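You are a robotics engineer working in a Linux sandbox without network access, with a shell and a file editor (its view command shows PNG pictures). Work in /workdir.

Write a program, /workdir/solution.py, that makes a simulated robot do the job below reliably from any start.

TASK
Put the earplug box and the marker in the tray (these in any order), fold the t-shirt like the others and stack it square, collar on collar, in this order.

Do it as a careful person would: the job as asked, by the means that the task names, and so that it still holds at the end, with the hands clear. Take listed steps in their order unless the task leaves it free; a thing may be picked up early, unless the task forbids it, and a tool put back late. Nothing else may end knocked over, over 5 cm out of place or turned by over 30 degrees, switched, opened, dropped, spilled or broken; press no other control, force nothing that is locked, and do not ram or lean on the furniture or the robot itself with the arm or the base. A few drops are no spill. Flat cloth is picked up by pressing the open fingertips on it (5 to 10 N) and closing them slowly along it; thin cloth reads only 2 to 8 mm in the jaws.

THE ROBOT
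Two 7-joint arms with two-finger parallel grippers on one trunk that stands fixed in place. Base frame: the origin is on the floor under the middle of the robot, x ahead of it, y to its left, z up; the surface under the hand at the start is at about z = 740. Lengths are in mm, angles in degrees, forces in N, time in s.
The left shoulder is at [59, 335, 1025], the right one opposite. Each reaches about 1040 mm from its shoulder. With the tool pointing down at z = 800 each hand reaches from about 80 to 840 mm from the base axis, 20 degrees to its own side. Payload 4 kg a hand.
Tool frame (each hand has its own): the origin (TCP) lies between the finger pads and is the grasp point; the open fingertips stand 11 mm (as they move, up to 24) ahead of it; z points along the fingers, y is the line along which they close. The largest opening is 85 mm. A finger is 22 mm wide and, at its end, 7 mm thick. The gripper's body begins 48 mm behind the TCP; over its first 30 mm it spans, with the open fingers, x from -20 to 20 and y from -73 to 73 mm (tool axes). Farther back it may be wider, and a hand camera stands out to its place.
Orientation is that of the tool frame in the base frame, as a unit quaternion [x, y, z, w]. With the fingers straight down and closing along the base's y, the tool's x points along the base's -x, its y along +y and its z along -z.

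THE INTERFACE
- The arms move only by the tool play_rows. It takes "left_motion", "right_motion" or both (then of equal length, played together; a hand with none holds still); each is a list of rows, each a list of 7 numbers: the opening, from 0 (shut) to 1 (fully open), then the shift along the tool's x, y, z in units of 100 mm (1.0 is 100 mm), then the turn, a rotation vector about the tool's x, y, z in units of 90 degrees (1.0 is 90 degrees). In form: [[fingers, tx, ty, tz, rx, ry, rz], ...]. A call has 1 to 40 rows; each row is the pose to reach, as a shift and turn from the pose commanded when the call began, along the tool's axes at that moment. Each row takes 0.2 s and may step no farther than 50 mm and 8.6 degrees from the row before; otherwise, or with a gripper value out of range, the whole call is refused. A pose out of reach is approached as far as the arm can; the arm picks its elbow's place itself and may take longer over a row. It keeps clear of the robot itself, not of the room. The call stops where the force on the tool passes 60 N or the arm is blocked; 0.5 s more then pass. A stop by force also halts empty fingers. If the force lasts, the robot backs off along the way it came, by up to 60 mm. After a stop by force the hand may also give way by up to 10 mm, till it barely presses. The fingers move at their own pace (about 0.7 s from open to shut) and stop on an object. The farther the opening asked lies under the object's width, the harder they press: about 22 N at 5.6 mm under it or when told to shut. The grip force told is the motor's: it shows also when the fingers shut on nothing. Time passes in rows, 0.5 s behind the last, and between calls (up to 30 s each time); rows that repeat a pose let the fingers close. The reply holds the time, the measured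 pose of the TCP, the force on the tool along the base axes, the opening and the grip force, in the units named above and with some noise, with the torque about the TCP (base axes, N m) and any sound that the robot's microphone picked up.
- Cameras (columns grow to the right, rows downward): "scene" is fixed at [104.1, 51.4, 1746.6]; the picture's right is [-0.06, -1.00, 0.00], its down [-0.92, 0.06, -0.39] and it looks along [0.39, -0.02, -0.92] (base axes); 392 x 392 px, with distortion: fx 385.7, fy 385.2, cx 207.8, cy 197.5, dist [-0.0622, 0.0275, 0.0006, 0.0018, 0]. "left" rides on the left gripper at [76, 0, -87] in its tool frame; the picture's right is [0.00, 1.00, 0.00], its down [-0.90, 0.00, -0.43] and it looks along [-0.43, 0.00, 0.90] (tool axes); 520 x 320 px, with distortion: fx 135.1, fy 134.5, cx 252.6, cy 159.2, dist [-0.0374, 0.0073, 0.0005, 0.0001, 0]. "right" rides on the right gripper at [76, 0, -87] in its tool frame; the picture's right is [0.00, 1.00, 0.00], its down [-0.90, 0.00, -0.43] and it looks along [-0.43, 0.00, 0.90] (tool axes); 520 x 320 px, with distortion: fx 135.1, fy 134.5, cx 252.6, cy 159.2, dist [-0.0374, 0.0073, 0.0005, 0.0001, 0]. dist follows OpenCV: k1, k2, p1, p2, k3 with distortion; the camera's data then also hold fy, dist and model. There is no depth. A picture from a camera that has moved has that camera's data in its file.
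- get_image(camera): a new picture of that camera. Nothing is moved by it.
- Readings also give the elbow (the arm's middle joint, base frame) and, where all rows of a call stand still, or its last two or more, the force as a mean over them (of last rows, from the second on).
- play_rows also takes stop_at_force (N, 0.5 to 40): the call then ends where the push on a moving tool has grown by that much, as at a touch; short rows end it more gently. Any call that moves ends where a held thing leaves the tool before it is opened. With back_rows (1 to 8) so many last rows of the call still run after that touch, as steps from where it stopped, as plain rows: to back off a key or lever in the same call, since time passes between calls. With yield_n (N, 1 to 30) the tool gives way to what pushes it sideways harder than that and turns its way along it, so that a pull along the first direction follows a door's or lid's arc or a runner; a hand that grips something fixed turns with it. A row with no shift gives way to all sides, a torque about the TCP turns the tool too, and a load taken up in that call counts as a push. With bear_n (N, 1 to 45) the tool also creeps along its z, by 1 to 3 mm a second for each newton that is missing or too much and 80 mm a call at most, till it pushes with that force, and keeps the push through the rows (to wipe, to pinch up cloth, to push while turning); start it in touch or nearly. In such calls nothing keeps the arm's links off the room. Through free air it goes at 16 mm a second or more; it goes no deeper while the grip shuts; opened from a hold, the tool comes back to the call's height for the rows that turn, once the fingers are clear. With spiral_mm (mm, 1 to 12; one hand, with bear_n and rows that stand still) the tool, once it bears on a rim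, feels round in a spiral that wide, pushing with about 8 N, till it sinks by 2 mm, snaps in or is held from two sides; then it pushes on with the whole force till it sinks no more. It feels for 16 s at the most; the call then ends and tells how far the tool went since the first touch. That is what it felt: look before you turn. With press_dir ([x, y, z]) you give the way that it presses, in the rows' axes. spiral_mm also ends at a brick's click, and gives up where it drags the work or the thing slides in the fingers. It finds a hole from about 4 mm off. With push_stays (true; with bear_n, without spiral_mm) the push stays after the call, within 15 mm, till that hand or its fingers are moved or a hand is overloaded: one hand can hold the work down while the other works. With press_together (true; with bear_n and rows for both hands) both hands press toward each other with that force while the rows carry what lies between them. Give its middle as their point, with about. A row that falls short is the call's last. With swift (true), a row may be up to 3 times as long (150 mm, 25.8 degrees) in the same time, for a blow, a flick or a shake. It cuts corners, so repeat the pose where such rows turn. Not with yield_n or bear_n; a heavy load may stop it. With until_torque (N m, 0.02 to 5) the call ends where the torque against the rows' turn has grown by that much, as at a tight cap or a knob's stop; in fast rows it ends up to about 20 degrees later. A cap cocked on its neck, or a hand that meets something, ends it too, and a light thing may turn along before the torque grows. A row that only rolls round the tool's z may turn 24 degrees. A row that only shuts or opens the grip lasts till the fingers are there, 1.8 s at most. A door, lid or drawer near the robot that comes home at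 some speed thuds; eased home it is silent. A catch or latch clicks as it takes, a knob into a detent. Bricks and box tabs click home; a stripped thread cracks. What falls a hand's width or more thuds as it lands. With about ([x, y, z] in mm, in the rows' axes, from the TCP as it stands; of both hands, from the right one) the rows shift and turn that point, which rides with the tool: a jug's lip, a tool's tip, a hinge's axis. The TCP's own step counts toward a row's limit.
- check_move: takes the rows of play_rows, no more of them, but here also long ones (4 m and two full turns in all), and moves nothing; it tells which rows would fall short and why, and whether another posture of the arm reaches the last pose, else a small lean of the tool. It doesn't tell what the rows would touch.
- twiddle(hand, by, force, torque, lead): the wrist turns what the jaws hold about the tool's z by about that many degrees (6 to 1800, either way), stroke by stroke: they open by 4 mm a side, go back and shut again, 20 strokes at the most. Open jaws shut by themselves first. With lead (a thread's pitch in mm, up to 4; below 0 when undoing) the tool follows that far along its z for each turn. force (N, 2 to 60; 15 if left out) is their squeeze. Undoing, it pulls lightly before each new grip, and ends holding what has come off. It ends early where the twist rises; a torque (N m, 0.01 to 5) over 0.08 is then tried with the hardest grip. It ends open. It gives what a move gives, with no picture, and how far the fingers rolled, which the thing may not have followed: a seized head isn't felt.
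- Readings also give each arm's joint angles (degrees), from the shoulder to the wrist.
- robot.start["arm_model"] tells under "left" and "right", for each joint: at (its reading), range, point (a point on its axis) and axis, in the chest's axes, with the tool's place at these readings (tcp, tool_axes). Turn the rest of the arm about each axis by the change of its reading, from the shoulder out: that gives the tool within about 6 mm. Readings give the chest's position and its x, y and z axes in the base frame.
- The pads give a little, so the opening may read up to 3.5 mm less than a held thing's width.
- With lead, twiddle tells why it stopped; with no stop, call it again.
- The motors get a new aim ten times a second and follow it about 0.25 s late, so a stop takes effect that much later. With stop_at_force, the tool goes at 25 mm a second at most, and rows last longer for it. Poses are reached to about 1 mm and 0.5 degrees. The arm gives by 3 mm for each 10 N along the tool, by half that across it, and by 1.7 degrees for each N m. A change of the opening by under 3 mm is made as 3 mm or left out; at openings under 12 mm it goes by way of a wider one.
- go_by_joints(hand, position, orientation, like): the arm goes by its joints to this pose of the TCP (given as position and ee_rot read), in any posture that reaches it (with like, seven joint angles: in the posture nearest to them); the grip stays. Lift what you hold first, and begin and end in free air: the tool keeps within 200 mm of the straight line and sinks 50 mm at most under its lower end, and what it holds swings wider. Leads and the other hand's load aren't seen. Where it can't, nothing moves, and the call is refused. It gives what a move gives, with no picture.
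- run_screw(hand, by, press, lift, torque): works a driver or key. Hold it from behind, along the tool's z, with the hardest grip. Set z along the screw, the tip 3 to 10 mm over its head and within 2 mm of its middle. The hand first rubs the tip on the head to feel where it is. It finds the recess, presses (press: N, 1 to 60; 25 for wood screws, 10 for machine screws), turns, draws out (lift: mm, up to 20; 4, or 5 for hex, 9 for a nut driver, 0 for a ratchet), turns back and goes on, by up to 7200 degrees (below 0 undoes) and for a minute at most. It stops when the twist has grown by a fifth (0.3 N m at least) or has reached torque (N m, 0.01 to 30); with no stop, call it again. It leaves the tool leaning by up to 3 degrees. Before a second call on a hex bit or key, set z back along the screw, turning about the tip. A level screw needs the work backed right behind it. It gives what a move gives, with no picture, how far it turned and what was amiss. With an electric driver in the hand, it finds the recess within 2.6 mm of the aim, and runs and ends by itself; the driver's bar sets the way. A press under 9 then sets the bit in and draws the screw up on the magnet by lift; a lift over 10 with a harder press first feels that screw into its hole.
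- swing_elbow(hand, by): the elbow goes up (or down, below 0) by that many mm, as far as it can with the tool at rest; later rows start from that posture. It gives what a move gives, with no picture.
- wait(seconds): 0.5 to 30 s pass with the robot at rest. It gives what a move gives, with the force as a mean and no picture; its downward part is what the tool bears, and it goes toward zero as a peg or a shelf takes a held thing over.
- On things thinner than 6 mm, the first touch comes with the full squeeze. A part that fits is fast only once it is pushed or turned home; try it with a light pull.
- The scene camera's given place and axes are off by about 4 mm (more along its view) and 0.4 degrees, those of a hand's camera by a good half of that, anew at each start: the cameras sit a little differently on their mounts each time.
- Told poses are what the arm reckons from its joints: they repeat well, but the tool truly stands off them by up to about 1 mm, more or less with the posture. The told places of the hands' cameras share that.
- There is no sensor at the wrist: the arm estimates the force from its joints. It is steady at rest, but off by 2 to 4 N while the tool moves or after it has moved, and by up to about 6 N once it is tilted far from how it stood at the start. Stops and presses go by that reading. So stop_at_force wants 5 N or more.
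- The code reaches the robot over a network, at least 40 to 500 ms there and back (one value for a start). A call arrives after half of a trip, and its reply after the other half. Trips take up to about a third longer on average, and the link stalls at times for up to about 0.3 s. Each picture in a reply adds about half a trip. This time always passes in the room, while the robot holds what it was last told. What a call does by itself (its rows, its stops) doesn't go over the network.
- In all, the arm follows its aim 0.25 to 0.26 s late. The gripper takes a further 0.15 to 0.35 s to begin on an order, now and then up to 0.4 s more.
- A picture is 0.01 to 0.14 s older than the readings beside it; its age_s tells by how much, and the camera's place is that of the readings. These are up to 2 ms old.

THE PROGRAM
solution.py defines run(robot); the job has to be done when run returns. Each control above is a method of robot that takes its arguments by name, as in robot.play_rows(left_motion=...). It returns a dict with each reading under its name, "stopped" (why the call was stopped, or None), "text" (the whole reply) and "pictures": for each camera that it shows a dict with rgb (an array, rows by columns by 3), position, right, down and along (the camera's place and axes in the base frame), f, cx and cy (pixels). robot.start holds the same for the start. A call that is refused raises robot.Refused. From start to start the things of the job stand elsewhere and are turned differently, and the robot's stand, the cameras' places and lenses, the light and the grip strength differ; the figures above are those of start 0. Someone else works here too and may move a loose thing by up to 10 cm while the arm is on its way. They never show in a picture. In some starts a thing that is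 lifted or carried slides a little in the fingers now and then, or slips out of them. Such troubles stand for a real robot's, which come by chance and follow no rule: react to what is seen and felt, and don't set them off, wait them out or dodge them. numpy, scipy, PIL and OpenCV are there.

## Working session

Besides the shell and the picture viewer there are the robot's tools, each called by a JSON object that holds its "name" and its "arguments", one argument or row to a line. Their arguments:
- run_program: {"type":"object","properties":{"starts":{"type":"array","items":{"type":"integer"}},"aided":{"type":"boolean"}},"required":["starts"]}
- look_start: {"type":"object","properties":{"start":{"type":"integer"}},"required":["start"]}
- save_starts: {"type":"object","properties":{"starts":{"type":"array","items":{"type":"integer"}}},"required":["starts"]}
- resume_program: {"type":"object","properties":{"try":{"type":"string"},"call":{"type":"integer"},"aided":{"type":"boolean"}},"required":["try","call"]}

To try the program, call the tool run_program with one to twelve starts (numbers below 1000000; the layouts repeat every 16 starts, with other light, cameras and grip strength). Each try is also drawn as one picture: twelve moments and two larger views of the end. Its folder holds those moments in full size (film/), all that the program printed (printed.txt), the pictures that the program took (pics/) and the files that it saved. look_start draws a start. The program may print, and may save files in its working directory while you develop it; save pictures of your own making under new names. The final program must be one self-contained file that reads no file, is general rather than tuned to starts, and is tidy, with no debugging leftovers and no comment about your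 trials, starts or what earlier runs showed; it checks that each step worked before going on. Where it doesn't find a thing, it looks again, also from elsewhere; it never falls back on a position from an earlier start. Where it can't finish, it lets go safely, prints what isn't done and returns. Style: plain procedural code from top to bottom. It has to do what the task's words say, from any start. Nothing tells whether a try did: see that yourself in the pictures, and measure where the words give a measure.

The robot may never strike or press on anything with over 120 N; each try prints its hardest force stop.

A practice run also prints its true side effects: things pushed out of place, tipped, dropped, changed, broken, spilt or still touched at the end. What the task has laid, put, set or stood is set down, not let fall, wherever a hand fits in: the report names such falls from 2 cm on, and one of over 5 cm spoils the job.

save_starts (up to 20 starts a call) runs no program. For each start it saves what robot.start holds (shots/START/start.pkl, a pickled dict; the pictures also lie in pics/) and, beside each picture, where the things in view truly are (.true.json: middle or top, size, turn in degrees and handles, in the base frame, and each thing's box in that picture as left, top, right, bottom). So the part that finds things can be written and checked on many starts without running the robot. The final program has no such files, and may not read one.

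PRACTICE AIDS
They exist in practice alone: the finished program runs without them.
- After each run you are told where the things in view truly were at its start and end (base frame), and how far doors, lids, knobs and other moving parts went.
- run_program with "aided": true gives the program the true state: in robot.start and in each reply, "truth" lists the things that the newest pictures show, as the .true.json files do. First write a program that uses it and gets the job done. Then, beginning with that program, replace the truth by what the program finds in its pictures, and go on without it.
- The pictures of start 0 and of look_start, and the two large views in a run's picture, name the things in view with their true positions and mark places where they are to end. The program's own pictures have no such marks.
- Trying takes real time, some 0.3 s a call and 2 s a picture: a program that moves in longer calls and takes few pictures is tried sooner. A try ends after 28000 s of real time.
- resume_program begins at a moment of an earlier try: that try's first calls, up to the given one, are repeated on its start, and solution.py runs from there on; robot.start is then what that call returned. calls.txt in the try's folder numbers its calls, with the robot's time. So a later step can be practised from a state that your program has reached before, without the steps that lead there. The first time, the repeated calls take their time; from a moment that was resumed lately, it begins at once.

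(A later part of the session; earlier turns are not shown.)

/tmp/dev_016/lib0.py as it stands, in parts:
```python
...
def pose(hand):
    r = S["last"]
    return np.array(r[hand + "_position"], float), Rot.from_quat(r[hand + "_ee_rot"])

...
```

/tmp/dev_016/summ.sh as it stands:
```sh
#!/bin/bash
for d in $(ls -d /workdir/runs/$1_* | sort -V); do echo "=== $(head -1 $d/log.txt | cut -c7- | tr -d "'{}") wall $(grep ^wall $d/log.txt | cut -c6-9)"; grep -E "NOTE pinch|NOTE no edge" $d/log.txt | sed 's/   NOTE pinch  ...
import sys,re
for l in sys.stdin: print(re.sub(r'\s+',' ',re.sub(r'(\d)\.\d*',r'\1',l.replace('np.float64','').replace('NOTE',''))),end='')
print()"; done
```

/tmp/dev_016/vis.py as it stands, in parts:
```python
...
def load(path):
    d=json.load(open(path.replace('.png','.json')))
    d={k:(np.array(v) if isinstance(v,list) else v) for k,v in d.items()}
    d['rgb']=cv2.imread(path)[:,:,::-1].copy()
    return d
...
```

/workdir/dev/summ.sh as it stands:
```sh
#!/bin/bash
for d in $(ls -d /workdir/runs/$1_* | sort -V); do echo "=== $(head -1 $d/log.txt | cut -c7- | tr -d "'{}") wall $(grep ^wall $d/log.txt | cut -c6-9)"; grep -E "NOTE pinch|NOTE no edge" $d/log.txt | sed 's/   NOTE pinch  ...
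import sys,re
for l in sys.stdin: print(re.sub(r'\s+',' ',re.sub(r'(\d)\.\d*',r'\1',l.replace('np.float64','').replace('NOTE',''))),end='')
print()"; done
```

{"name": "run_program", "arguments": {
  "starts": [300,301,302,303,304,305,306,307,308,309,310,311]
}}

```text
start 300: the program ran to its end; ended at 339 s after 154 calls; force stops 0; side effects: none; picture: runs/018_start300/film.png
truly, at the start (base frame, mm): earplug box middle [346.0, 15.0, 751.0], turned -36.0 degrees; tray inside top [421.0, 264.0, 744.0], turned -73.0 degrees; marker middle [546.0, 115.0, 749.0], turned 9.0 degrees; red t-shirt middle [694.0, -223.0, 742.0], its own corners (two of the hem, then the upper outer ends) [[370.0, -526.0, 742.0], [292.0, -35.0, 742.0], [817.0, 163.0, 741.0], [930.0, -552.0, 741.0]], the middle of its top edge [1003.0, -174.0, 742.0], 100% lying open; tray middle [421.0, 264.0, 755.0], turned -73.0 degrees
truly, at the end (base frame, mm): earplug box middle [426.0, 245.0, 755.0], turned 17.0 degrees; tray inside top [421.0, 264.0, 744.0], turned -73.0 degrees; marker middle [414.0, 282.0, 753.0], turned 17.0 degrees; red t-shirt middle [625.0, -744.0, 791.0], its own corners (two of the hem, then the upper outer ends) [[778.0, -704.0, 798.0], [767.0, -752.0, 781.0], [654.0, -803.0, 799.0], [690.0, -809.0, 807.0]], the middle of its top edge [805.0, -724.0, 785.0], 27% lying open; tray middle [421.0, 264.0, 755.0], turned -73.0 degrees; folded red t-shirt middle [646.0, -724.0, 769.0], turned -89.0 degrees; folded red t-shirt middle [651.0, -728.0, 750.0], turned -90.0 degrees
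Done.

start 301: the program ran to its end; ended at 302 s after 154 calls; force stops 0; side effects: none; picture: runs/018_start301/film.png
truly, at the start (base frame, mm): earplug box middle [373.0, 141.0, 751.0], turned -89.0 degrees; tray inside top [438.0, 282.0, 744.0], turned -61.0 degrees; marker middle [540.0, 49.0, 749.0], turned 16.0 degrees; red t-shirt middle [694.0, -223.0, 742.0], its own corners (two of the hem, then the upper outer ends) [[370.0, -526.0, 742.0], [292.0, -35.0, 742.0], [817.0, 163.0, 741.0], [930.0, -552.0, 741.0]], the middle of its top edge [1003.0, -174.0, 742.0], 100% lying open; tray middle [438.0, 282.0, 755.0], turned -61.0 degrees
truly, at the end (base frame, mm): earplug box middle [449.0, 266.0, 755.0], turned 29.0 degrees; tray inside top [438.0, 282.0, 744.0], turned -61.0 degrees; marker middle [426.0, 298.0, 753.0], turned 29.0 degrees; red t-shirt middle [629.0, -732.0, 792.0], its own corners (two of the hem, then the upper outer ends) [[779.0, -678.0, 796.0], [766.0, -734.0, 781.0], [653.0, -823.0, 788.0], [696.0, -810.0, 797.0]], the middle of its top edge [806.0, -720.0, 781.0], 26% lying open; tray middle [438.0, 282.0, 755.0], turned -61.0 degrees; folded red t-shirt middle [655.0, -721.0, 769.0], turned -87.0 degrees; folded red t-shirt middle [660.0, -724.0, 750.0], turned -88.0 degrees
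Done.

start 302: the program ran to its end; ended at 295 s after 155 calls; force stops 0; side effects: none; picture: runs/018_start302/film.png
truly, at the start (base frame, mm): earplug box middle [389.0, 124.0, 751.0], turned -33.0 degrees; tray inside top [451.0, 271.0, 744.0], turned -92.0 degrees; marker middle [528.0, 104.0, 749.0], turned 11.0 degrees; red t-shirt middle [694.0, -223.0, 742.0], its own corners (two of the hem, then the upper outer ends) [[370.0, -526.0, 742.0], [292.0, -35.0, 742.0], [817.0, 163.0, 741.0], [930.0, -552.0, 741.0]], the middle of its top edge [1003.0, -174.0, 742.0], 100% lying open; tray middle [451.0, 271.0, 755.0], turned -92.0 degrees
truly, at the end (base frame, mm): earplug box middle [449.0, 255.0, 755.0], turned -2.0 degrees; tray inside top [451.0, 271.0, 744.0], turned -92.0 degrees; marker middle [450.0, 292.0, 753.0], turned -2.0 degrees; red t-shirt middle [614.0, -737.0, 792.0], its own corners (two of the hem, then the upper outer ends) [[764.0, -681.0, 798.0], [755.0, -749.0, 781.0], [619.0, -827.0, 799.0], [671.0, -802.0, 810.0]], the middle of its top edge [792.0, -692.0, 789.0], 28% lying open; tray middle [451.0, 271.0, 755.0], turned -92.0 degrees; folded red t-shirt middle [638.0, -729.0, 769.0], turned -85.0 degrees
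Stopped: the t-shirt does not lie square on the pile.
Not done: the t-shirt is not folded and stacked.

start 303: the program ran to its end; ended at 296 s after 154 calls; force stops 0; side effects: none; picture: runs/018_start303/film.png
truly, at the start (base frame, mm): earplug box middle [362.0, 144.0, 751.0], turned -46.0 degrees; tray inside top [405.0, 270.0, 744.0], turned -106.0 degrees; marker middle [475.0, 45.0, 749.0], turned -6.0 degrees; red t-shirt middle [694.0, -223.0, 742.0], its own corners (two of the hem, then the upper outer ends) [[370.0, -526.0, 742.0], [292.0, -34.0, 742.0], [816.0, 163.0, 741.0], [931.0, -551.0, 741.0]], the middle of its top edge [1003.0, -173.0, 742.0], 100% lying open; tray middle [405.0, 270.0, 755.0], turned -106.0 degrees
truly, at the end (base frame, mm): earplug box middle [400.0, 257.0, 755.0], turned -16.0 degrees; tray inside top [405.0, 270.0, 744.0], turned -106.0 degrees; marker middle [411.0, 290.0, 753.0], turned -17.0 degrees; red t-shirt middle [618.0, -768.0, 792.0], its own corners (two of the hem, then the upper outer ends) [[767.0, -716.0, 786.0], [745.0, -762.0, 781.0], [686.0, -819.0, 792.0], [694.0, -823.0, 808.0]], the middle of its top edge [803.0, -751.0, 781.0], 28% lying open; tray middle [405.0, 270.0, 755.0], turned -106.0 degrees; folded red t-shirt middle [640.0, -748.0, 769.0], turned -82.0 degrees
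Done.

start 304: the program ran to its end; ended at 327 s after 161 calls; force stops 0; side effects: none; picture: runs/018_start304/film.png
truly, at the start (base frame, mm): earplug box middle [374.0, 43.0, 751.0], turned -43.0 degrees; tray inside top [455.0, 256.0, 744.0], turned -96.0 degrees; marker middle [580.0, 36.0, 749.0], turned 4.0 degrees; red t-shirt middle [744.0, -223.0, 742.0], its own corners (two of the hem, then the upper outer ends) [[420.0, -526.0, 742.0], [342.0, -35.0, 742.0], [867.0, 163.0, 741.0], [980.0, -552.0, 741.0]], the middle of its top edge [1053.0, -174.0, 742.0], 100% lying open; tray middle [455.0, 256.0, 755.0], turned -96.0 degrees
truly, at the end (base frame, mm): earplug box middle [454.0, 242.0, 755.0], turned -7.0 degrees; tray inside top [455.0, 256.0, 744.0], turned -96.0 degrees; marker middle [460.0, 276.0, 753.0], turned -6.0 degrees; red t-shirt middle [686.0, -732.0, 791.0], its own corners (two of the hem, then the upper outer ends) [[828.0, -666.0, 789.0], [842.0, -760.0, 781.0], [757.0, -781.0, 786.0], [767.0, -790.0, 795.0]], the middle of its top edge [863.0, -709.0, 781.0], 28% lying open; tray middle [455.0, 256.0, 755.0], turned -96.0 degrees; folded red t-shirt middle [707.0, -726.0, 769.0], turned -86.0 degrees
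Done.

start 305: the program ran to its end; ended at 261 s after 111 calls; force stops 0; side effects: ws pile was pushed out of place; picture: runs/018_start305/film.png
truly, at the start (base frame, mm): earplug box middle [321.0, 70.0, 751.0], turned -39.0 degrees; tray inside top [381.0, 246.0, 744.0], turned -95.0 degrees; marker middle [447.0, 80.0, 749.0], turned 16.0 degrees; red t-shirt middle [694.0, -223.0, 742.0], its own corners (two of the hem, then the upper outer ends) [[370.0, -526.0, 742.0], [292.0, -34.0, 742.0], [816.0, 163.0, 741.0], [931.0, -551.0, 741.0]], the middle of its top edge [1003.0, -173.0, 742.0], 100% lying open; tray middle [381.0, 246.0, 755.0], turned -95.0 degrees
truly, at the end (base frame, mm): earplug box middle [381.0, 229.0, 755.0], turned -5.0 degrees; tray inside top [381.0, 246.0, 744.0], turned -95.0 degrees; marker middle [386.0, 264.0, 753.0], turned -5.0 degrees; red t-shirt middle [550.0, -44.0, 751.0], its own corners (two of the hem, then the upper outer ends) [[694.0, -52.0, 743.0], [647.0, 71.0, 749.0], [618.0, -85.0, 748.0], [594.0, 35.0, 749.0]], the middle of its top edge [737.0, -35.0, 742.0], 29% lying open; tray middle [381.0, 246.0, 755.0], turned -95.0 degrees; folded red t-shirt middle [670.0, -374.0, 769.0], turned -102.0 degrees; folded red t-shirt middle [670.0, -390.0, 750.0], turned -103.0 degrees
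Stopped: a move ended early (out of reach).
Not done: the t-shirt is not folded and stacked.

start 306: the program ran to its end; ended at 292 s after 156 calls; force stops 0; side effects: none; picture: runs/018_start306/film.png
truly, at the start (base frame, mm): earplug box middle [350.0, 156.0, 751.0], turned -76.0 degrees; tray inside top [485.0, 351.0, 744.0], turned -103.0 degrees; marker middle [520.0, 222.0, 749.0], turned 3.0 degrees; red t-shirt middle [694.0, -173.0, 742.0], its own corners (two of the hem, then the upper outer ends) [[370.0, -476.0, 742.0], [292.0, 16.0, 742.0], [816.0, 213.0, 741.0], [931.0, -501.0, 741.0]], the middle of its top edge [1003.0, -123.0, 742.0], 100% lying open; tray middle [485.0, 351.0, 755.0], turned -103.0 degrees
truly, at the end (base frame, mm): earplug box middle [481.0, 335.0, 755.0], turned -14.0 degrees; marker middle [488.0, 373.0, 753.0], turned -13.0 degrees; red t-shirt middle [610.0, -675.0, 791.0], its own corners (two of the hem, then the upper outer ends) [[738.0, -593.0, 796.0], [739.0, -660.0, 781.0], [650.0, -765.0, 794.0], [681.0, -726.0, 806.0]], the middle of its top edge [784.0, -610.0, 781.0], 28% lying open; tray middle [485.0, 351.0, 755.0], turned -103.0 degrees; folded red t-shirt middle [636.0, -683.0, 769.0], turned -78.0 degrees; folded red t-shirt middle [642.0, -683.0, 750.0], turned -79.0 degrees
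Stopped: the t-shirt does not lie square on the pile.
Not done: the t-shirt is not folded and stacked.

start 307: the program ran to its end; ended at 324 s after 155 calls; force stops 0; side effects: none; picture: runs/018_start307/film.png
truly, at the start (base frame, mm): earplug box middle [377.0, 118.0, 751.0], turned -53.0 degrees; tray inside top [415.0, 249.0, 744.0], turned -74.0 degrees; marker middle [510.0, 136.0, 749.0], turned -3.0 degrees; red t-shirt middle [694.0, -223.0, 742.0], its own corners (two of the hem, then the upper outer ends) [[370.0, -526.0, 742.0], [292.0, -35.0, 742.0], [817.0, 163.0, 741.0], [930.0, -552.0, 741.0]], the middle of its top edge [1003.0, -174.0, 742.0], 100% lying open; tray middle [415.0, 249.0, 755.0], turned -74.0 degrees
truly, at the end (base frame, mm): earplug box middle [420.0, 233.0, 755.0], turned 17.0 degrees; tray inside top [415.0, 249.0, 744.0], turned -74.0 degrees; marker middle [410.0, 269.0, 753.0], turned 16.0 degrees; red t-shirt middle [642.0, -739.0, 792.0], its own corners (two of the hem, then the upper outer ends) [[770.0, -659.0, 791.0], [784.0, -752.0, 781.0], [709.0, -780.0, 788.0], [717.0, -810.0, 796.0]], the middle of its top edge [824.0, -737.0, 781.0], 27% lying open; tray middle [415.0, 249.0, 755.0], turned -74.0 degrees; folded red t-shirt middle [672.0, -726.0, 769.0], turned -83.0 degrees; folded red t-shirt middle [676.0, -729.0, 750.0], turned -84.0 degrees
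Stopped: the t-shirt does not lie square on the pile.
Not done: the t-shirt is not folded and stacked.

start 308: the program ran to its end; ended at 354 s after 160 calls; force stops 0; side effects: none; picture: runs/018_start308/film.png
truly, at the start (base frame, mm): earplug box middle [444.0, 25.0, 751.0], turned -87.0 degrees; tray inside top [465.0, 272.0, 744.0], turned -63.0 degrees; marker middle [549.0, 89.0, 749.0], turned -6.0 degrees; red t-shirt middle [694.0, -223.0, 742.0], its own corners (two of the hem, then the upper outer ends) [[370.0, -526.0, 742.0], [292.0, -35.0, 742.0], [817.0, 163.0, 741.0], [930.0, -552.0, 741.0]], the middle of its top edge [1003.0, -174.0, 742.0], 100% lying open; tray middle [465.0, 272.0, 755.0], turned -63.0 degrees
truly, at the end (base frame, mm): earplug box middle [478.0, 254.0, 755.0], turned 26.0 degrees; tray inside top [465.0, 272.0, 744.0], turned -63.0 degrees; marker middle [457.0, 287.0, 753.0], turned 27.0 degrees; red t-shirt middle [628.0, -728.0, 792.0], its own corners (two of the hem, then the upper outer ends) [[782.0, -698.0, 795.0], [762.0, -735.0, 784.0], [685.0, -785.0, 793.0], [689.0, -811.0, 799.0]], the middle of its top edge [810.0, -723.0, 781.0], 27% lying open; tray middle [465.0, 272.0, 755.0], turned -63.0 degrees; folded red t-shirt middle [653.0, -709.0, 769.0], turned -90.0 degrees; folded red t-shirt middle [658.0, -714.0, 750.0], turned -91.0 degrees
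Done.

start 309: the program ran to its end; ended at 299 s after 154 calls; force stops 0; side effects: none; picture: runs/018_start309/film.png
truly, at the start (base frame, mm): earplug box middle [333.0, 60.0, 751.0], turned -85.0 degrees; tray inside top [381.0, 263.0, 744.0], turned -70.0 degrees; marker middle [452.0, 113.0, 749.0], turned -32.0 degrees; red t-shirt middle [694.0, -223.0, 742.0], its own corners (two of the hem, then the upper outer ends) [[370.0, -526.0, 742.0], [292.0, -34.0, 742.0], [816.0, 163.0, 741.0], [931.0, -551.0, 741.0]], the middle of its top edge [1003.0, -173.0, 742.0], 100% lying open; tray middle [381.0, 263.0, 755.0], turned -70.0 degrees
truly, at the end (base frame, mm): earplug box middle [384.0, 245.0, 755.0], turned 19.0 degrees; tray inside top [381.0, 263.0, 744.0], turned -70.0 degrees; marker middle [373.0, 283.0, 753.0], turned -160.0 degrees; red t-shirt middle [594.0, -753.0, 792.0], its own corners (two of the hem, then the upper outer ends) [[740.0, -715.0, 795.0], [737.0, -745.0, 781.0], [652.0, -782.0, 791.0], [668.0, -827.0, 798.0]], the middle of its top edge [775.0, -737.0, 781.0], 26% lying open; tray middle [381.0, 263.0, 755.0], turned -70.0 degrees; folded red t-shirt middle [613.0, -732.0, 769.0], turned -87.0 degrees; folded red t-shirt middle [618.0, -733.0, 750.0], turned -88.0 degrees
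Done.

start 310: the program ran to its end; ended at 316 s after 154 calls; force stops 0; side effects: none; picture: runs/018_start310/film.png
truly, at the start (base frame, mm): earplug box middle [352.0, 100.0, 751.0], turned -91.0 degrees; tray inside top [386.0, 297.0, 744.0], turned -77.0 degrees; marker middle [457.0, 96.0, 749.0], turned -16.0 degrees; red t-shirt middle [694.0, -173.0, 742.0], its own corners (two of the hem, then the upper outer ends) [[370.0, -476.0, 742.0], [292.0, 16.0, 742.0], [816.0, 213.0, 741.0], [931.0, -501.0, 741.0]], the middle of its top edge [1003.0, -123.0, 742.0], 100% lying open; tray middle [386.0, 297.0, 755.0], turned -77.0 degrees
truly, at the end (base frame, mm): earplug box middle [386.0, 282.0, 755.0], turned 13.0 degrees; tray inside top [386.0, 297.0, 744.0], turned -77.0 degrees; marker middle [380.0, 321.0, 753.0], turned 13.0 degrees; red t-shirt middle [601.0, -678.0, 792.0], its own corners (two of the hem, then the upper outer ends) [[738.0, -604.0, 794.0], [742.0, -676.0, 781.0], [625.0, -756.0, 797.0], [689.0, -726.0, 799.0]], the middle of its top edge [774.0, -613.0, 781.0], 28% lying open; tray middle [386.0, 297.0, 755.0], turned -77.0 degrees; folded red t-shirt middle [614.0, -657.0, 769.0], turned -80.0 degrees; folded red t-shirt middle [619.0, -660.0, 750.0], turned -81.0 degrees
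Done.

start 311: the program ran to its end; ended at 307 s after 154 calls; force stops 0; side effects: none; picture: runs/018_start311/film.png
truly, at the start (base frame, mm): earplug box middle [453.0, 65.0, 751.0], turned -32.0 degrees; tray inside top [382.0, 264.0, 744.0], turned -44.0 degrees; marker middle [583.0, 92.0, 749.0], turned 21.0 degrees; red t-shirt middle [694.0, -223.0, 742.0], its own corners (two of the hem, then the upper outer ends) [[370.0, -526.0, 742.0], [292.0, -34.0, 742.0], [816.0, 163.0, 741.0], [931.0, -551.0, 741.0]], the middle of its top edge [1003.0, -173.0, 742.0], 100% lying open; tray middle [382.0, 264.0, 755.0], turned -44.0 degrees
truly, at the end (base frame, mm): earplug box middle [398.0, 247.0, 755.0], turned 46.0 degrees; tray inside top [382.0, 264.0, 744.0], turned -44.0 degrees; marker middle [362.0, 276.0, 753.0], turned 46.0 degrees; red t-shirt middle [588.0, -728.0, 791.0], its own corners (two of the hem, then the upper outer ends) [[748.0, -672.0, 789.0], [736.0, -726.0, 781.0], [597.0, -804.0, 790.0], [647.0, -787.0, 800.0]], the middle of its top edge [767.0, -725.0, 781.0], 26% lying open; tray middle [382.0, 264.0, 755.0], turned -44.0 degrees; folded red t-shirt middle [610.0, -720.0, 769.0], turned -88.0 degrees; folded red t-shirt middle [616.0, -722.0, 750.0], turned -89.0 degrees
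Done.
```

```bash
cd /workdir; dev/summ.sh 018; for d in runs/018_*; do echo == $d; grep -E "NOTE (home|pushed|square)" $d/log.txt | sed 's/   NOTE //' | tr -s ' ' | tr '\n' ';'; echo; done; tail -22 runs/018_start305/log.txt | cut -c1-250; python3 dev/frame.py 018 4 laid_ 0 795 1.1
```

```text
=== 300  wall 3569
Lsleeve 2.9 [7 1] True Rside 4 [0 -1] True;Lside 5.1 [-0 -3] True;Rsleeve 2.9 [6 -5] True;Lhem 8.4 [11 0] True Rhem 8.4 [9 -0] True;Lpacket 7.2 [0 11] True;Rpacket 8.7 [-0 -3] True;
 strip [293 -64 8] {'left': (133), 'right': (-131)} [137 143]  packet [565 -30 9] [152 141] -179 185 
=== 301  wall 3545
Lsleeve 2.4 [4 -5] True Rside 3.8 [0 -8] True;Lside 3.8 [-0 -8] True;Rsleeve 2.8 [5 -15] True;Lhem 4.5 [9 -0] True Rhem 6.3 [2 -0] True;Lpacket 7.7 [0 5] True;Rpacket 6.3 [-0 -8] True;
 strip [288 -50 8] {'left': (129), 'right': (-132)} [137 148]  packet [556 -13 7] [149 145] -179 190 
=== 302  wall 3221
Lsleeve 2.4 [7 2] True Rside 4.4 [0 -1] True;Lside 6.1 [-0 -3] True;Rsleeve 4.4 [5 -8] True;Lhem 6.5 [10 -0] True Rhem 6.8 [3 -0] True;Lpacket 8.2 [0 5] True;Rpacket 9.2 [-0 -2] True;
 strip [290 -62 9 ] {'left': (132), 'right': (-129)} [137 143 ]  packet [570 -14 7] [142 142] -178 184 
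=== 303  wall 3294
Lsleeve 2.3 [5 1] True Rside 5.7 [-0 4] True;Lside 4.4 [-0 -3] True;Rsleeve 2.3 [4 -0] True;Lhem 6.3 [2 0] True Rhem 6.7 [6 -0] True;Lpacket 7.1 [-0 7] True;Rpacket 7.1 [0 2] True;
 strip [297 -76 9 ] {'left': (133), 'right': (-133)} [135 144 ]  packet [567 -40 9] [148 145] -182 190 
=== 304 z3: 9 wall 3683
Lsleeve 2.6 [6 -0] True Rside 3.8 [0 -3] True;Lside 4.8 [-0 -10] True;Rsleeve 1.9 [10 -7] True;Lhem 5.1 [5 -0] True Rhem 7.7 [7 -0] True;Lpacket 6.4 [-0 7] True;Rpacket 8.3 [0 2] True;
 strip [349 -72 8] {'left': (133), 'right': (-126)} [137 143]  packet [618 -43 11 ] [150 144] -180 186 
=== 305 z3: 9 wall 2878
Lsleeve 2 [0 3] True Rside 4.8 [0 -0] True;Lside 4.4 [-0 -4] True;Rsleeve 3.5 [-1 -8] True;Lhem 4 [5 -0] True Rhem 7.7 [2 -0] True;
     !! right hand out of reach, approached as far as the arm can: row 17 (row 17: joint 4 at its end (1 is at the shoulder); short by 5.0 mm and 3.0 degrees) [1.3, 11.9, -9.8, 111.8, 2.5, 56.4, 7.9] [37.2, 91.4, -9.9, 2.2, 79.8, 
 strip [299 -86 8] {'left': (131), 'right': (-125)} [136 143] 
=== 306 z3: 9 wall 3546
Lsleeve 2 [3 3] True Rside 5.6 [-0 3] True;Lside 5.2 [-0 -0] True;Rsleeve 2 [-1 -7] True;Lhem 5.2 [4 -0] True Rhem 5.6 [2 -0] True;Lpacket 6 [0 9] True;Rpacket 8.4 [-0 -2] True;
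     !! the left wrist leant on something, up to 6 N [73.8, 71.1, 23.1, 30.5, -5.6, 77.2, -77.8] [-15.8, 60.8, -9.7, 20.4, 8.9, 92.2, 12.5]
 strip [301 -51 9] {'left': (134), 'right': (-125)} [139 143]  packet [567 -15 9 ] [147 138] -180 190 
=== 307 dv: -14, skew: 14 wall 3802
Lsleeve 2.8 [1 -3] True Rside 6 [0 -6] True;Lside 3.6 [-0 -9] True;Rsleeve 2 [5 -10] True;Lhem 8 [2 0] True Rhem 7.6 [0 -0] True;Lpacket 6.8 [-0 8] True;Rpacket 7.2 [-0 -3] True;
 strip [301 -69 8] {'left': (130), 'right': (-126)} [133 142]  packet [573 -47 9] [144 141] -180 189 
=== 308 dv: -14, skew: 14 wall 3806
Lsleeve 1.6 [3 2] False Rside 4 [0 -6] True;Lsleeve 2.4 [3 -8] True;Lside 5.6 [-0 -3] True;Rsleeve 2 [4 -15] True;Lhem 5.2 [10 -0] True Rhem 8 [2 -0] True;Lpacket 6.8 [0 9] True;Rpacket 7.2 [0 -5] True;
 strip [293 -71 8] {'left': (136), 'right': (-130)} [137 144]  packet [561 -32 8] [145 142] -182 190 
=== 309 dv: -14, skew: 14 wall 3341
Lsleeve 2.8 [4 -4] True Rside 4 [0 -2] True;Lside 3.2 [0 -14] True;Rsleeve 2.4 [8 -6] True;Lhem 3.6 [6 0] True Rhem 7.6 [9 -0] True;Lpacket 7.6 [0 1] True;Rpacket 7.2 [-1 -3] True;
 strip [291 -52 7] {'left': (127), 'right': (-127)} [133 140]  packet [555 -14 9 ] [142 137] -180 189 
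=== 310 over: 32, nu: 45 wall 3592
Lsleeve 2.9 [8 -6] True Rside 4.8 [-0 1] True;Lside 4.8 [-0 -10] True;Rsleeve 2.9 [4 -7] True;Lhem 4.8 [5 -0] True Rhem 6 [7 -0] True;Lpacket 7.2 [0 1] True;Rpacket 8.1 [-1 -5] True;
 strip [297 -48 9] {'left': (128), 'right': (-125)} [133 137]  packet [568 -11 10] [142 141] -179 187 
=== 311 over: 32, nu: 45 wall 3336
Lsleeve 2.8 [3 2] True Rside 3.6 [-0 5] True;Lside 3.1 [-0 -1] True;Rsleeve 2.8 [5 3] True;Lhem 8.4 [7 -0] True Rhem 4.5 [10 -0] True;Lpacket 7.3 [0 11] True;Rpacket 6.7 [0 1] True;
 strip [295 -84 9 ] {'left': (136), 'right': (-130)} [137 141]  packet [578 -36 7] [146 145] -177 180 
== runs/018_start300
home [ 641.3 -726.5 1.6];pushed [ 638. -617. 2.] [ 647. -618. 2.];pushed [ 605. -381. 2.] [ 609. -380. 2.];square [[-6.0, -2.0], [1.0, -8.0], [11.0, 18.0], [2.0, 1.0]] [-34.1 1.1] [-40.7 8.6];pushed [ 639. -643. 2.] [ 638. -647. 3.];pushed [ 641. -733. 2.] [ 643. -738. 3.];
== runs/018_start301
home [ 655.2 -722. 3.3];pushed [ 649. -612. 3.] [ 653. -607. 3.];pushed [ 605. -353. 3.] [ 607. -344. 4.];square [[-4.0, 1.0], [5.0, -14.0], [17.0, 20.0], [-5.0, -9.0]] [-35.3 -0. ] [-44. 4.2];pushed [ 650. -638. 3.] [ 642. -634. 3.];pushed [ 656. -728. 3.] [ 655. -724. 4.];
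== runs/018_start302
home [ 629. -729.9 2.9];pushed [ 623. -620. 3.] [ 631. -617. 3.];pushed [ 605. -358. 3.] [ 605. -355. 3.];square [[5.0, 16.0], [-0.0, -10.0], [15.0, 19.0], [14.0, -7.0]] [-34.4 -0.1] [-41.2 35.3];pushed [ 625. -646. 3.] [ 621. -650. 2.];pushed [ 629. -736. 3.] [ 634. -744. 5.];
== runs/018_start303
home [ 637.8 -749.2 9.8];pushed [ 619. -641. 10.] [ 619. -645. 10.];pushed [ 574. -377. 10.] [ 572. -377. 10.];square [[-9.0, 3.0], [6.0, -23.0], [11.0, 12.0], [-3.0, 8.0]] [-37.9 1.7] [-40.6 1.4];pushed [ 624. -666. 10.] [ 625. -670. 12.];pushed [ 639. -755. 10.] [ 641. -759. 10.];
== runs/018_start304
home [ 702.5 -726.1 4.1];pushed [ 695. -616. 4.] [ 708. -622. 1.];pushed [ 605. -392. 4.] [ 626. -377. 1.];pushed [ 605. -392. 4.] [ 624. -381. 2.];square [[11.0, 2.0], [0.0, -11.0], [24.0, 20.0], [-3.0, -10.0]] [-36.3 1.1] [-41.3 16.9];pushed [ 696. -642. 4.] [ 694. -645. 4.];pushed [ 703. -732. 4.] [ 708. -738. 5.];
== runs/018_start305
home [ 708.4 -735.7 1.3];pushed [ 706. -626. 1.] [ 720. -636. -2.];pushed [ 605. -400. 1.] [ 670. -379. -12.];
== runs/018_start306
home [ 633.7 -685.4 12. ];pushed [ 611. -578. 12.] [ 613. -579. 12.];pushed [ 572. -368. 12.] [ 571. -371. 12.];square [[8.0, 18.0], [5.0, -17.0], [27.0, 15.0], [14.0, -7.0]] [-37. 1.1] [-39.8 33.3];pushed [ 616. -603. 12.] [ 615. -603. 12.];pushed [ 635. -691. 12.] [ 638. -690. 13.];
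== runs/018_start307
home [ 674.5 -727.8 7.5];pushed [ 660. -619. 7.] [ 669. -618. 6.];pushed [ 605. -386. 7.] [ 606. -378. 7.];square [[-13.0, 11.0], [3.0, -25.0], [26.0, 17.0], [-8.0, -3.0]] [-36.4 0.2] [-43.1 7.5];pushed [ 664. -644. 7.] [ 661. -639. 8.];pushed [ 675. -734. 7.] [ 674. -729. 9.];
== runs/018_start308
home [ 647.6 -712.4 0.3];pushed [ 647. -602. 0.] [ 651. -600. 0.];pushed [ 605. -387. 0.] [ 609. -383. 0.];square [[-5.0, -2.0], [4.0, -16.0], [15.0, 15.0], [-2.0, 1.0]] [-34.3 1.2] [-38.8 4.4];pushed [ 647. -628. 0.] [ 644. -626. 2.];pushed [ 648. -718. 0.] [ 652. -718. 3.];
== runs/018_start309
home [ 615.2 -732.1 2.8];pushed [ 610. -622. 3.] [ 617. -620. 3.];pushed [ 597. -365. 3.] [ 596. -363. 3.];square [[-7.0, -12.0], [8.0, -2.0], [18.0, 19.0], [-1.0, -1.0]] [-35.7 -0.2] [-32.8 -6.4];pushed [ 611. -648. 3.] [ 611. -638. 0.];pushed [ 615. -738. 3.] [ 609. -731. 0.];
== runs/018_start310
home [ 608. -660.4 9. ];pushed [ 591. -552. 9.] [ 592. -553. 10.];pushed [ 572. -354. 9.] [ 572. -357. 10.];square [[1.0, -15.0], [11.0, 3.0], [3.0, 23.0], [17.0, -2.0]] [-36.6 0.4] [-27.8 4.4];pushed [ 595. -577. 9.] [ 596. -581. 9.];pushed [ 609. -666. 9.] [ 612. -670. 10.];
== runs/018_start311
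home [ 613.9 -720.2 7.1];pushed [ 600. -611. 7.] [ 605. -611. 8.];pushed [ 572. -375. 7.] [ 572. -377. 7.];square [[-11.0, 2.0], [8.0, -16.0], [16.0, 17.0], [-8.0, -6.0]] [-35.7 0.3] [-44.3 -2.5];pushed [ 604. -637. 7.] [ 608. -636. 9.];pushed [ 615. -726. 7.] [ 607. -726. 3.];
#98 slide_pile/push_pile t=215 real 5 n=1  | r [713, -939, 752, -90, 10, -39] F[0, 2, 3] w85.1 e[407, -560, 1086]
#99 slide_pile/push_pile t=218 real 9 n=13  | r [710, -797, 744, -91, 6, -21] F[-1, -2, 4] w85.1 e[408, -539, 1135]
#100 slide_pile/push_pile t=220 real 4 n=5  | r [710, -823, 878, -90, 7, -22] F[0, 2, 0] w85.1 e[395, -543, 1165]
#101 slide_pile/survey/travel t=226 real 11 n=27  | r [707, -625, 1041, 99, 11, -5] F[0, 2, 0] w85.1 e[357, -502, 1268]
#102 p102_survey_right
   locate pile [719.6, -636.1, -2.0] 0.96
   NOTE pushed [ 706. -626.    1.] [ 720. -636.   -2.]
   truth []
#103 slide_pile/push_pile/travel t=234 real 12 n=28  | r [762, -848, 836, -94, 9, -45] F[2, 2, 2] w85.1 e[439, -480, 1129]
#104 slide_pile/push_pile t=236 real 4 n=2  | r [762, -848, 801, -94, 9, -45] F[2, 2, 1] w85.1 e[442, -483, 1112]
#105 slide_pile/push_pile t=239 real 5 n=2  | r [763, -847, 753, -94, 9, -45] F[1, 3, 1] w85.1 e[448, -483, 1083]
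#106 slide_pile/push_pile t=246 real 16 n=30  | r [659, -555, 734, -91, 0, 0] F[0, 0, 1] w85.1 e[394, -493, 1222]
#107 slide_pile/push_pile t=248 real 4 n=5  | r [660, -581, 880, -91, 0, 0] F[1, 0, 1] w85.1 e[363, -494, 1266]
#108 slide_pile/survey/travel t=254 real 10 n=26  | r [606, -401, 1041, 99, 0, 0] F[2, 0, -1] w85.1 e[301, -474, 1338]
#109 p109_survey_right
   locate pile [669.6, -379.4, -12.0] 0.94
   NOTE pushed [ 605. -400.    1.] [ 670. -379.  -12.]
   truth []
#110 slide_pile/push_pile/travel t=260 real 9 n=22  | r [753, -179, 892, 80, 25, -67] F[1, 5, 2] w85.1 e[398, -80, 1016]
     !! right hand out of reach, approached as far as the arm can: row 17 (row 17: joint 4 at its end (1 is at the shoulder); short by 5.0 mm and 3.0 degrees) [1.3, 11.9, -9.8, 111.8, 2.5, 56.4, 7.9] [37.2, 91.4, -9.9, 2.2, 79.8, 105.2, 50.5]
#111 let_go t=261 real 2 n=1  | l [401, 271, 931, -20, 0, 0] F[0, -2, -1] w85.1 e[146, 333, 1437] | r [752, -179, 900, 80, 29, -66] F[1, 5, 2] w85.1 e[398, -87, 1089]
wall 2878.174546480179
```

View /tmp/s.png

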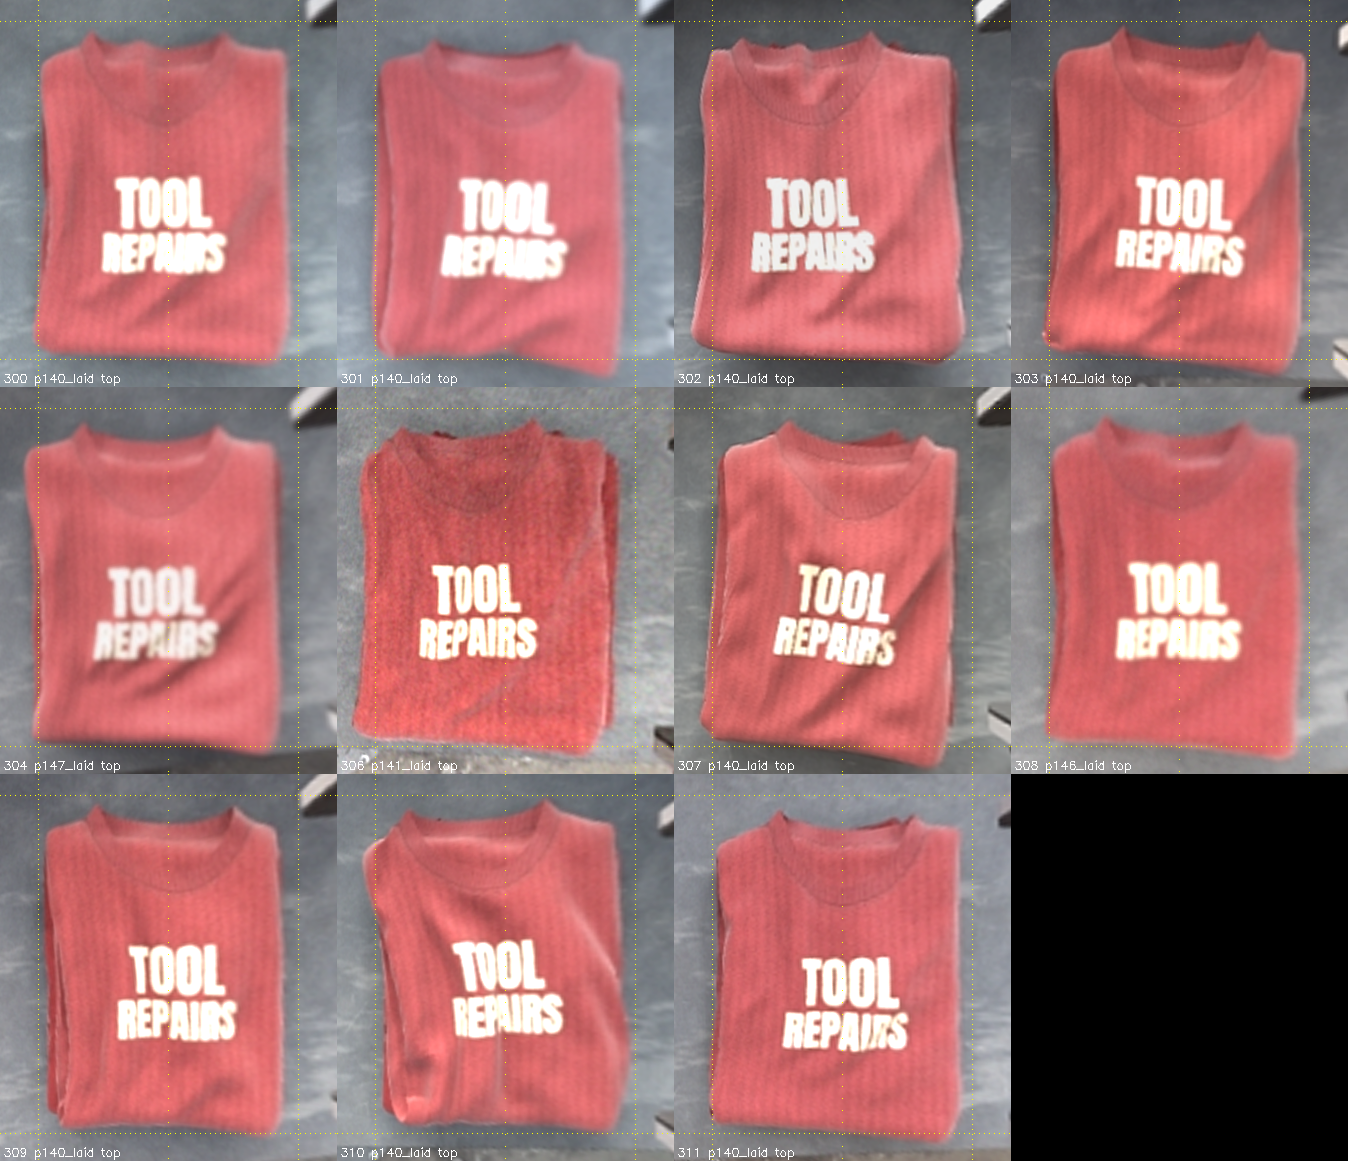

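```bash
cd /workdir; python3 - <<'F'
import json,glob
seen=set()
for f in glob.glob('runs/016_start20[12]/p*_survey_right.json'):
    T=json.load(open(f))['truth']
    for k in ('folded red t-shirt','lower'):
        if k in T:
            t=T[k]; s=str({a:b for a,b in t.items() if a not in('centre','yaw','box','box_px')})
            if s not in seen: seen.add(s); print(t)
print(T['red t-shirt'])
F
python3 dev/frame.py 018 6 flip2_right 0 795 1.4
```

```text
{'name': 'folded red t-shirt', 'centre': [580.0, -371.0, 769.0], 'size': [286.0, 372.0, 20.0], 'yaw': -81.0, 'tilt': 0, 'foot_top_z': [760.0, 779.0]}
{'name': 'folded red t-shirt', 'centre': [628.0, -697.0, 750.0], 'size': [286.0, 372.0, 20.0], 'yaw': -89.0, 'tilt': 0, 'foot_top_z': [740.0, 760.0]}
{'name': 'red t-shirt', 'centre': [559.0, -54.0, 750.0], 'corners': [[395.0, 84.0, 751.0], [418.0, -214.0, 756.0], [737.0, -191.0, 743.0], [713.0, 107.0, 751.0]], 'top_z': 785.0, 'own_corners': [[693.0, -76.0, 744.0], [687.0, 31.0, 746.0], [625.0, -96.0, 745.0], [618.0, -5.0, 749.0]], 'lies_open': 0.3, 'neck': [742.0, -45.0, 742.0]}
```

View /tmp/s.png

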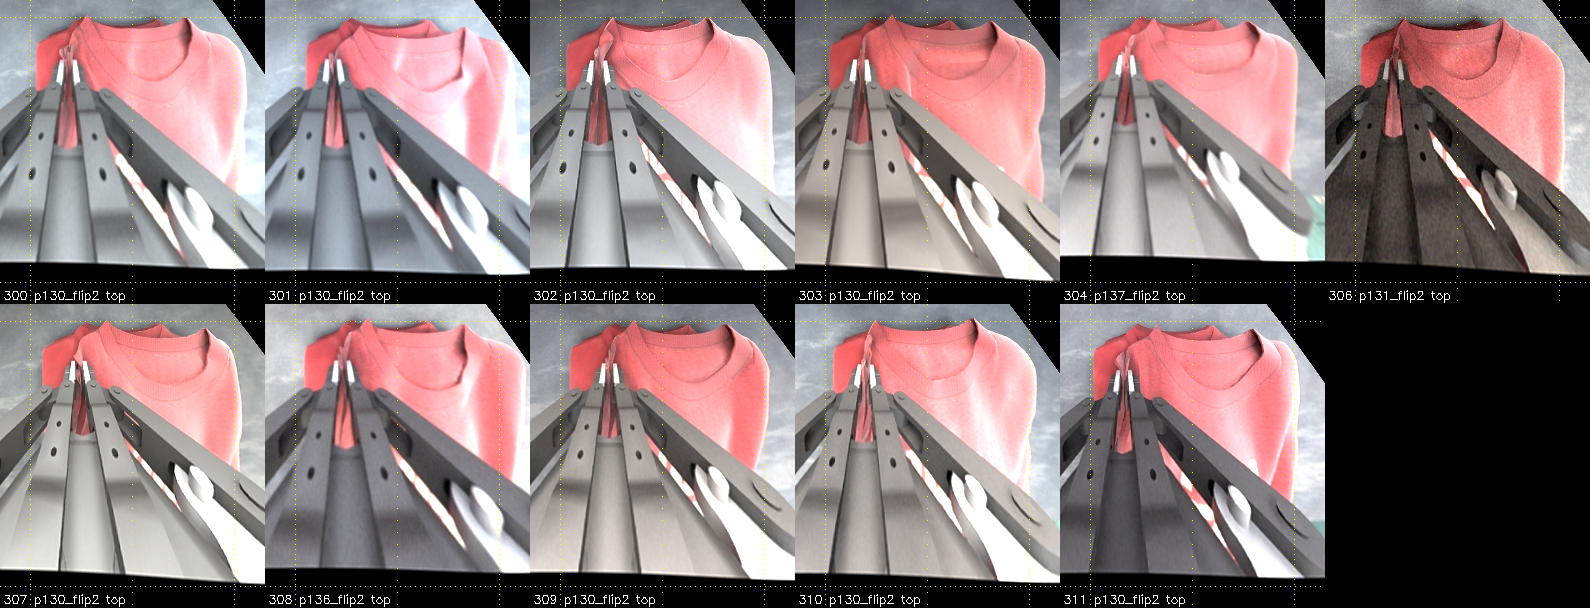

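```bash
cd /workdir; python3 - <<'F'
import json,glob,re,numpy as np
np.set_printoptions(precision=0,suppress=True,linewidth=200)
def loc(pose,p):
    a=np.radians(pose[2]); R=np.array([[np.cos(a),np.sin(a)],[-np.sin(a),np.cos(a)]]); return (np.array(p)[...,:2]-pose[:2])@R.T
for d in sorted(glob.glob('runs/016_*')):
    log=open(d+'/log.txt').read()
    print(d)
    for name in ('flat shirt','shirt with both sides folded','folded shirt','pile with the shirt'):
        m=re.search(r'#\d+ (\S+) .*\n   locate %s (\[.*?\])'%name,log)
        if not m or (d[-3:] not in('201','202') and name in('flat shirt','shirt with both sides folded')): continue
        T=json.load(open(f'{d}/{m[1]}.json'))['truth']; t=T['red t-shirt']; pose=np.array(eval(m[2]))
        if name.startswith('pile'): q=T['folded red t-shirt']; pose=np.array([*q['centre'][:2],q['yaw']+90])
        c=np.array(t['corners']); s=np.linalg.norm(np.diff(np.vstack([c,c[:1]])[:,:2],axis=0),axis=1)
        print('  ',name[:12],s[:2],loc(pose,c).round().astype(int).tolist(),'neck',loc(pose,t['neck']),'c',loc(pose,t['centre']),t['lies_open'],t['top_z'])
F
```

```text
runs/016_start200
runs/016_start201
   flat shirt [498. 554.] [[2, 250], [3, -248], [544, -370], [542, 374]] neck [683.   2.] c [370.   1.] 1.0 746.0
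   shirt with b [257. 645.] [[3, 128], [8, -129], [653, -148], [658, 145]] neck [676. -11.] c [370.  -1.] 0.54 768.0
   folded shirt [299. 320.] [[-173, 150], [-169, -148], [151, -145], [145, 154]] neck [165.   0.] c [-18.   3.] 0.3 785.0
   pile with th [246. 357.] [[-168, 121], [-194, -124], [163, -122], [140, 139]] neck [162. -21.] c [-51. -12.] 0.26 837.0
runs/016_start202
   flat shirt [498. 554.] [[3, 248], [4, -250], [545, -372], [543, 372]] neck [684.   1.] c [371.  -1.] 1.0 746.0
   shirt with b [256. 661.] [[7, 131], [5, -125], [666, -144], [670, 139]] neck [683.  -9.] c [372.   0.] 0.54 763.0
   folded shirt [285. 322.] [[-174, 145], [-168, -139], [154, -144], [156, 139]] neck [170.  -8.] c [-18.   2.] 0.29 780.0
   pile with th [262. 334.] [[-177, 154], [-189, -108], [145, -122], [147, 146]] neck [162.  13.] c [-22.   7.] 0.28 818.0
runs/016_start203
   folded shirt [273. 320.] [[-168, 135], [-168, -137], [151, -137], [156, 131]] neck [169. -16.] c [-17.   2.] 0.28 780.0
   pile with th [252. 331.] [[-170, 118], [-177, -134], [154, -123], [144, 135]] neck [160.   2.] c [-20. -11.] 0.27 820.0
runs/016_start204
   folded shirt [272. 325.] [[-168, 132], [-170, -139], [155, -134], [149, 134]] neck [168. -22.] c [-17.   3.] 0.28 785.0
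   pile with th [214. 313.] [[-180, 140], [-214, -71], [98, -78], [126, 135]] neck [136.  24.] c [-43.  11.] 0.23 842.0
runs/016_start205
   folded shirt [271. 323.] [[-177, 145], [-169, -126], [153, -143], [155, 150]] neck [171.   5.] c [-15.   6.] 0.3 783.0
   pile with th [257. 345.] [[-160, 139], [-188, -117], [157, -134], [139, 125]] neck [160. -33.] c [-28.  -6.] 0.27 820.0
runs/016_start206
   folded shirt [275. 331.] [[-166, 141], [-174, -133], [158, -141], [159, 130]] neck [172. -17.] c [-15.   2.] 0.29 783.0
   pile with th [271. 321.] [[-175, 147], [-178, -124], [143, -128], [142, 132]] neck [161.  -0.] c [-24.  -2.] 0.28 816.0
runs/016_start207
   folded shirt [288. 333.] [[-172, 144], [-172, -144], [162, -146], [150, 142]] neck [170. -26.] c [-14.   2.] 0.3 780.0
   pile with th [260. 337.] [[-171, 138], [-190, -121], [147, -129], [144, 141]] neck [158.  19.] c [-26.  -8.] 0.28 815.0
runs/016_start208
   folded shirt [273. 336.] [[-172, 138], [-179, -135], [157, -132], [154, 128]] neck [165. -22.] c [-22.   3.] 0.29 778.0
   pile with th [231. 339.] [[-177, 127], [-186, -104], [153, -128], [154, 131]] neck [167.  20.] c [-19.  -3.] 0.28 819.0
runs/016_start210
   folded shirt [272. 331.] [[-167, 135], [-171, -137], [159, -140], [147, 142]] neck [167. -16.] c [-14.   1.] 0.28 781.0
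   pile with th [254. 329.] [[-169, 140], [-171, -114], [159, -117], [148, 150]] neck [164.  31.] c [-16.   3.] 0.28 817.0
runs/016_start211
   folded shirt [274. 316.] [[-163, 140], [-164, -134], [152, -144], [164, 136]] neck [177. -14.] c [-10.  -0.] 0.29 783.0
   pile with th [246. 354.] [[-172, 138], [-237, -100], [116, -123], [118, 149]] neck [-137.  -57.] c [-106.  -29.] 0.26 869.0
runs/016_start214
   folded shirt [276. 326.] [[-172, 140], [-171, -137], [155, -143], [151, 138]] neck [169. -19.] c [-14.   1.] 0.28 780.0
   pile with th [250. 329.] [[-160, 138], [-184, -111], [145, -136], [145, 128]] neck [158.  -2.] c [-20.  -6.] 0.27 820.0
```

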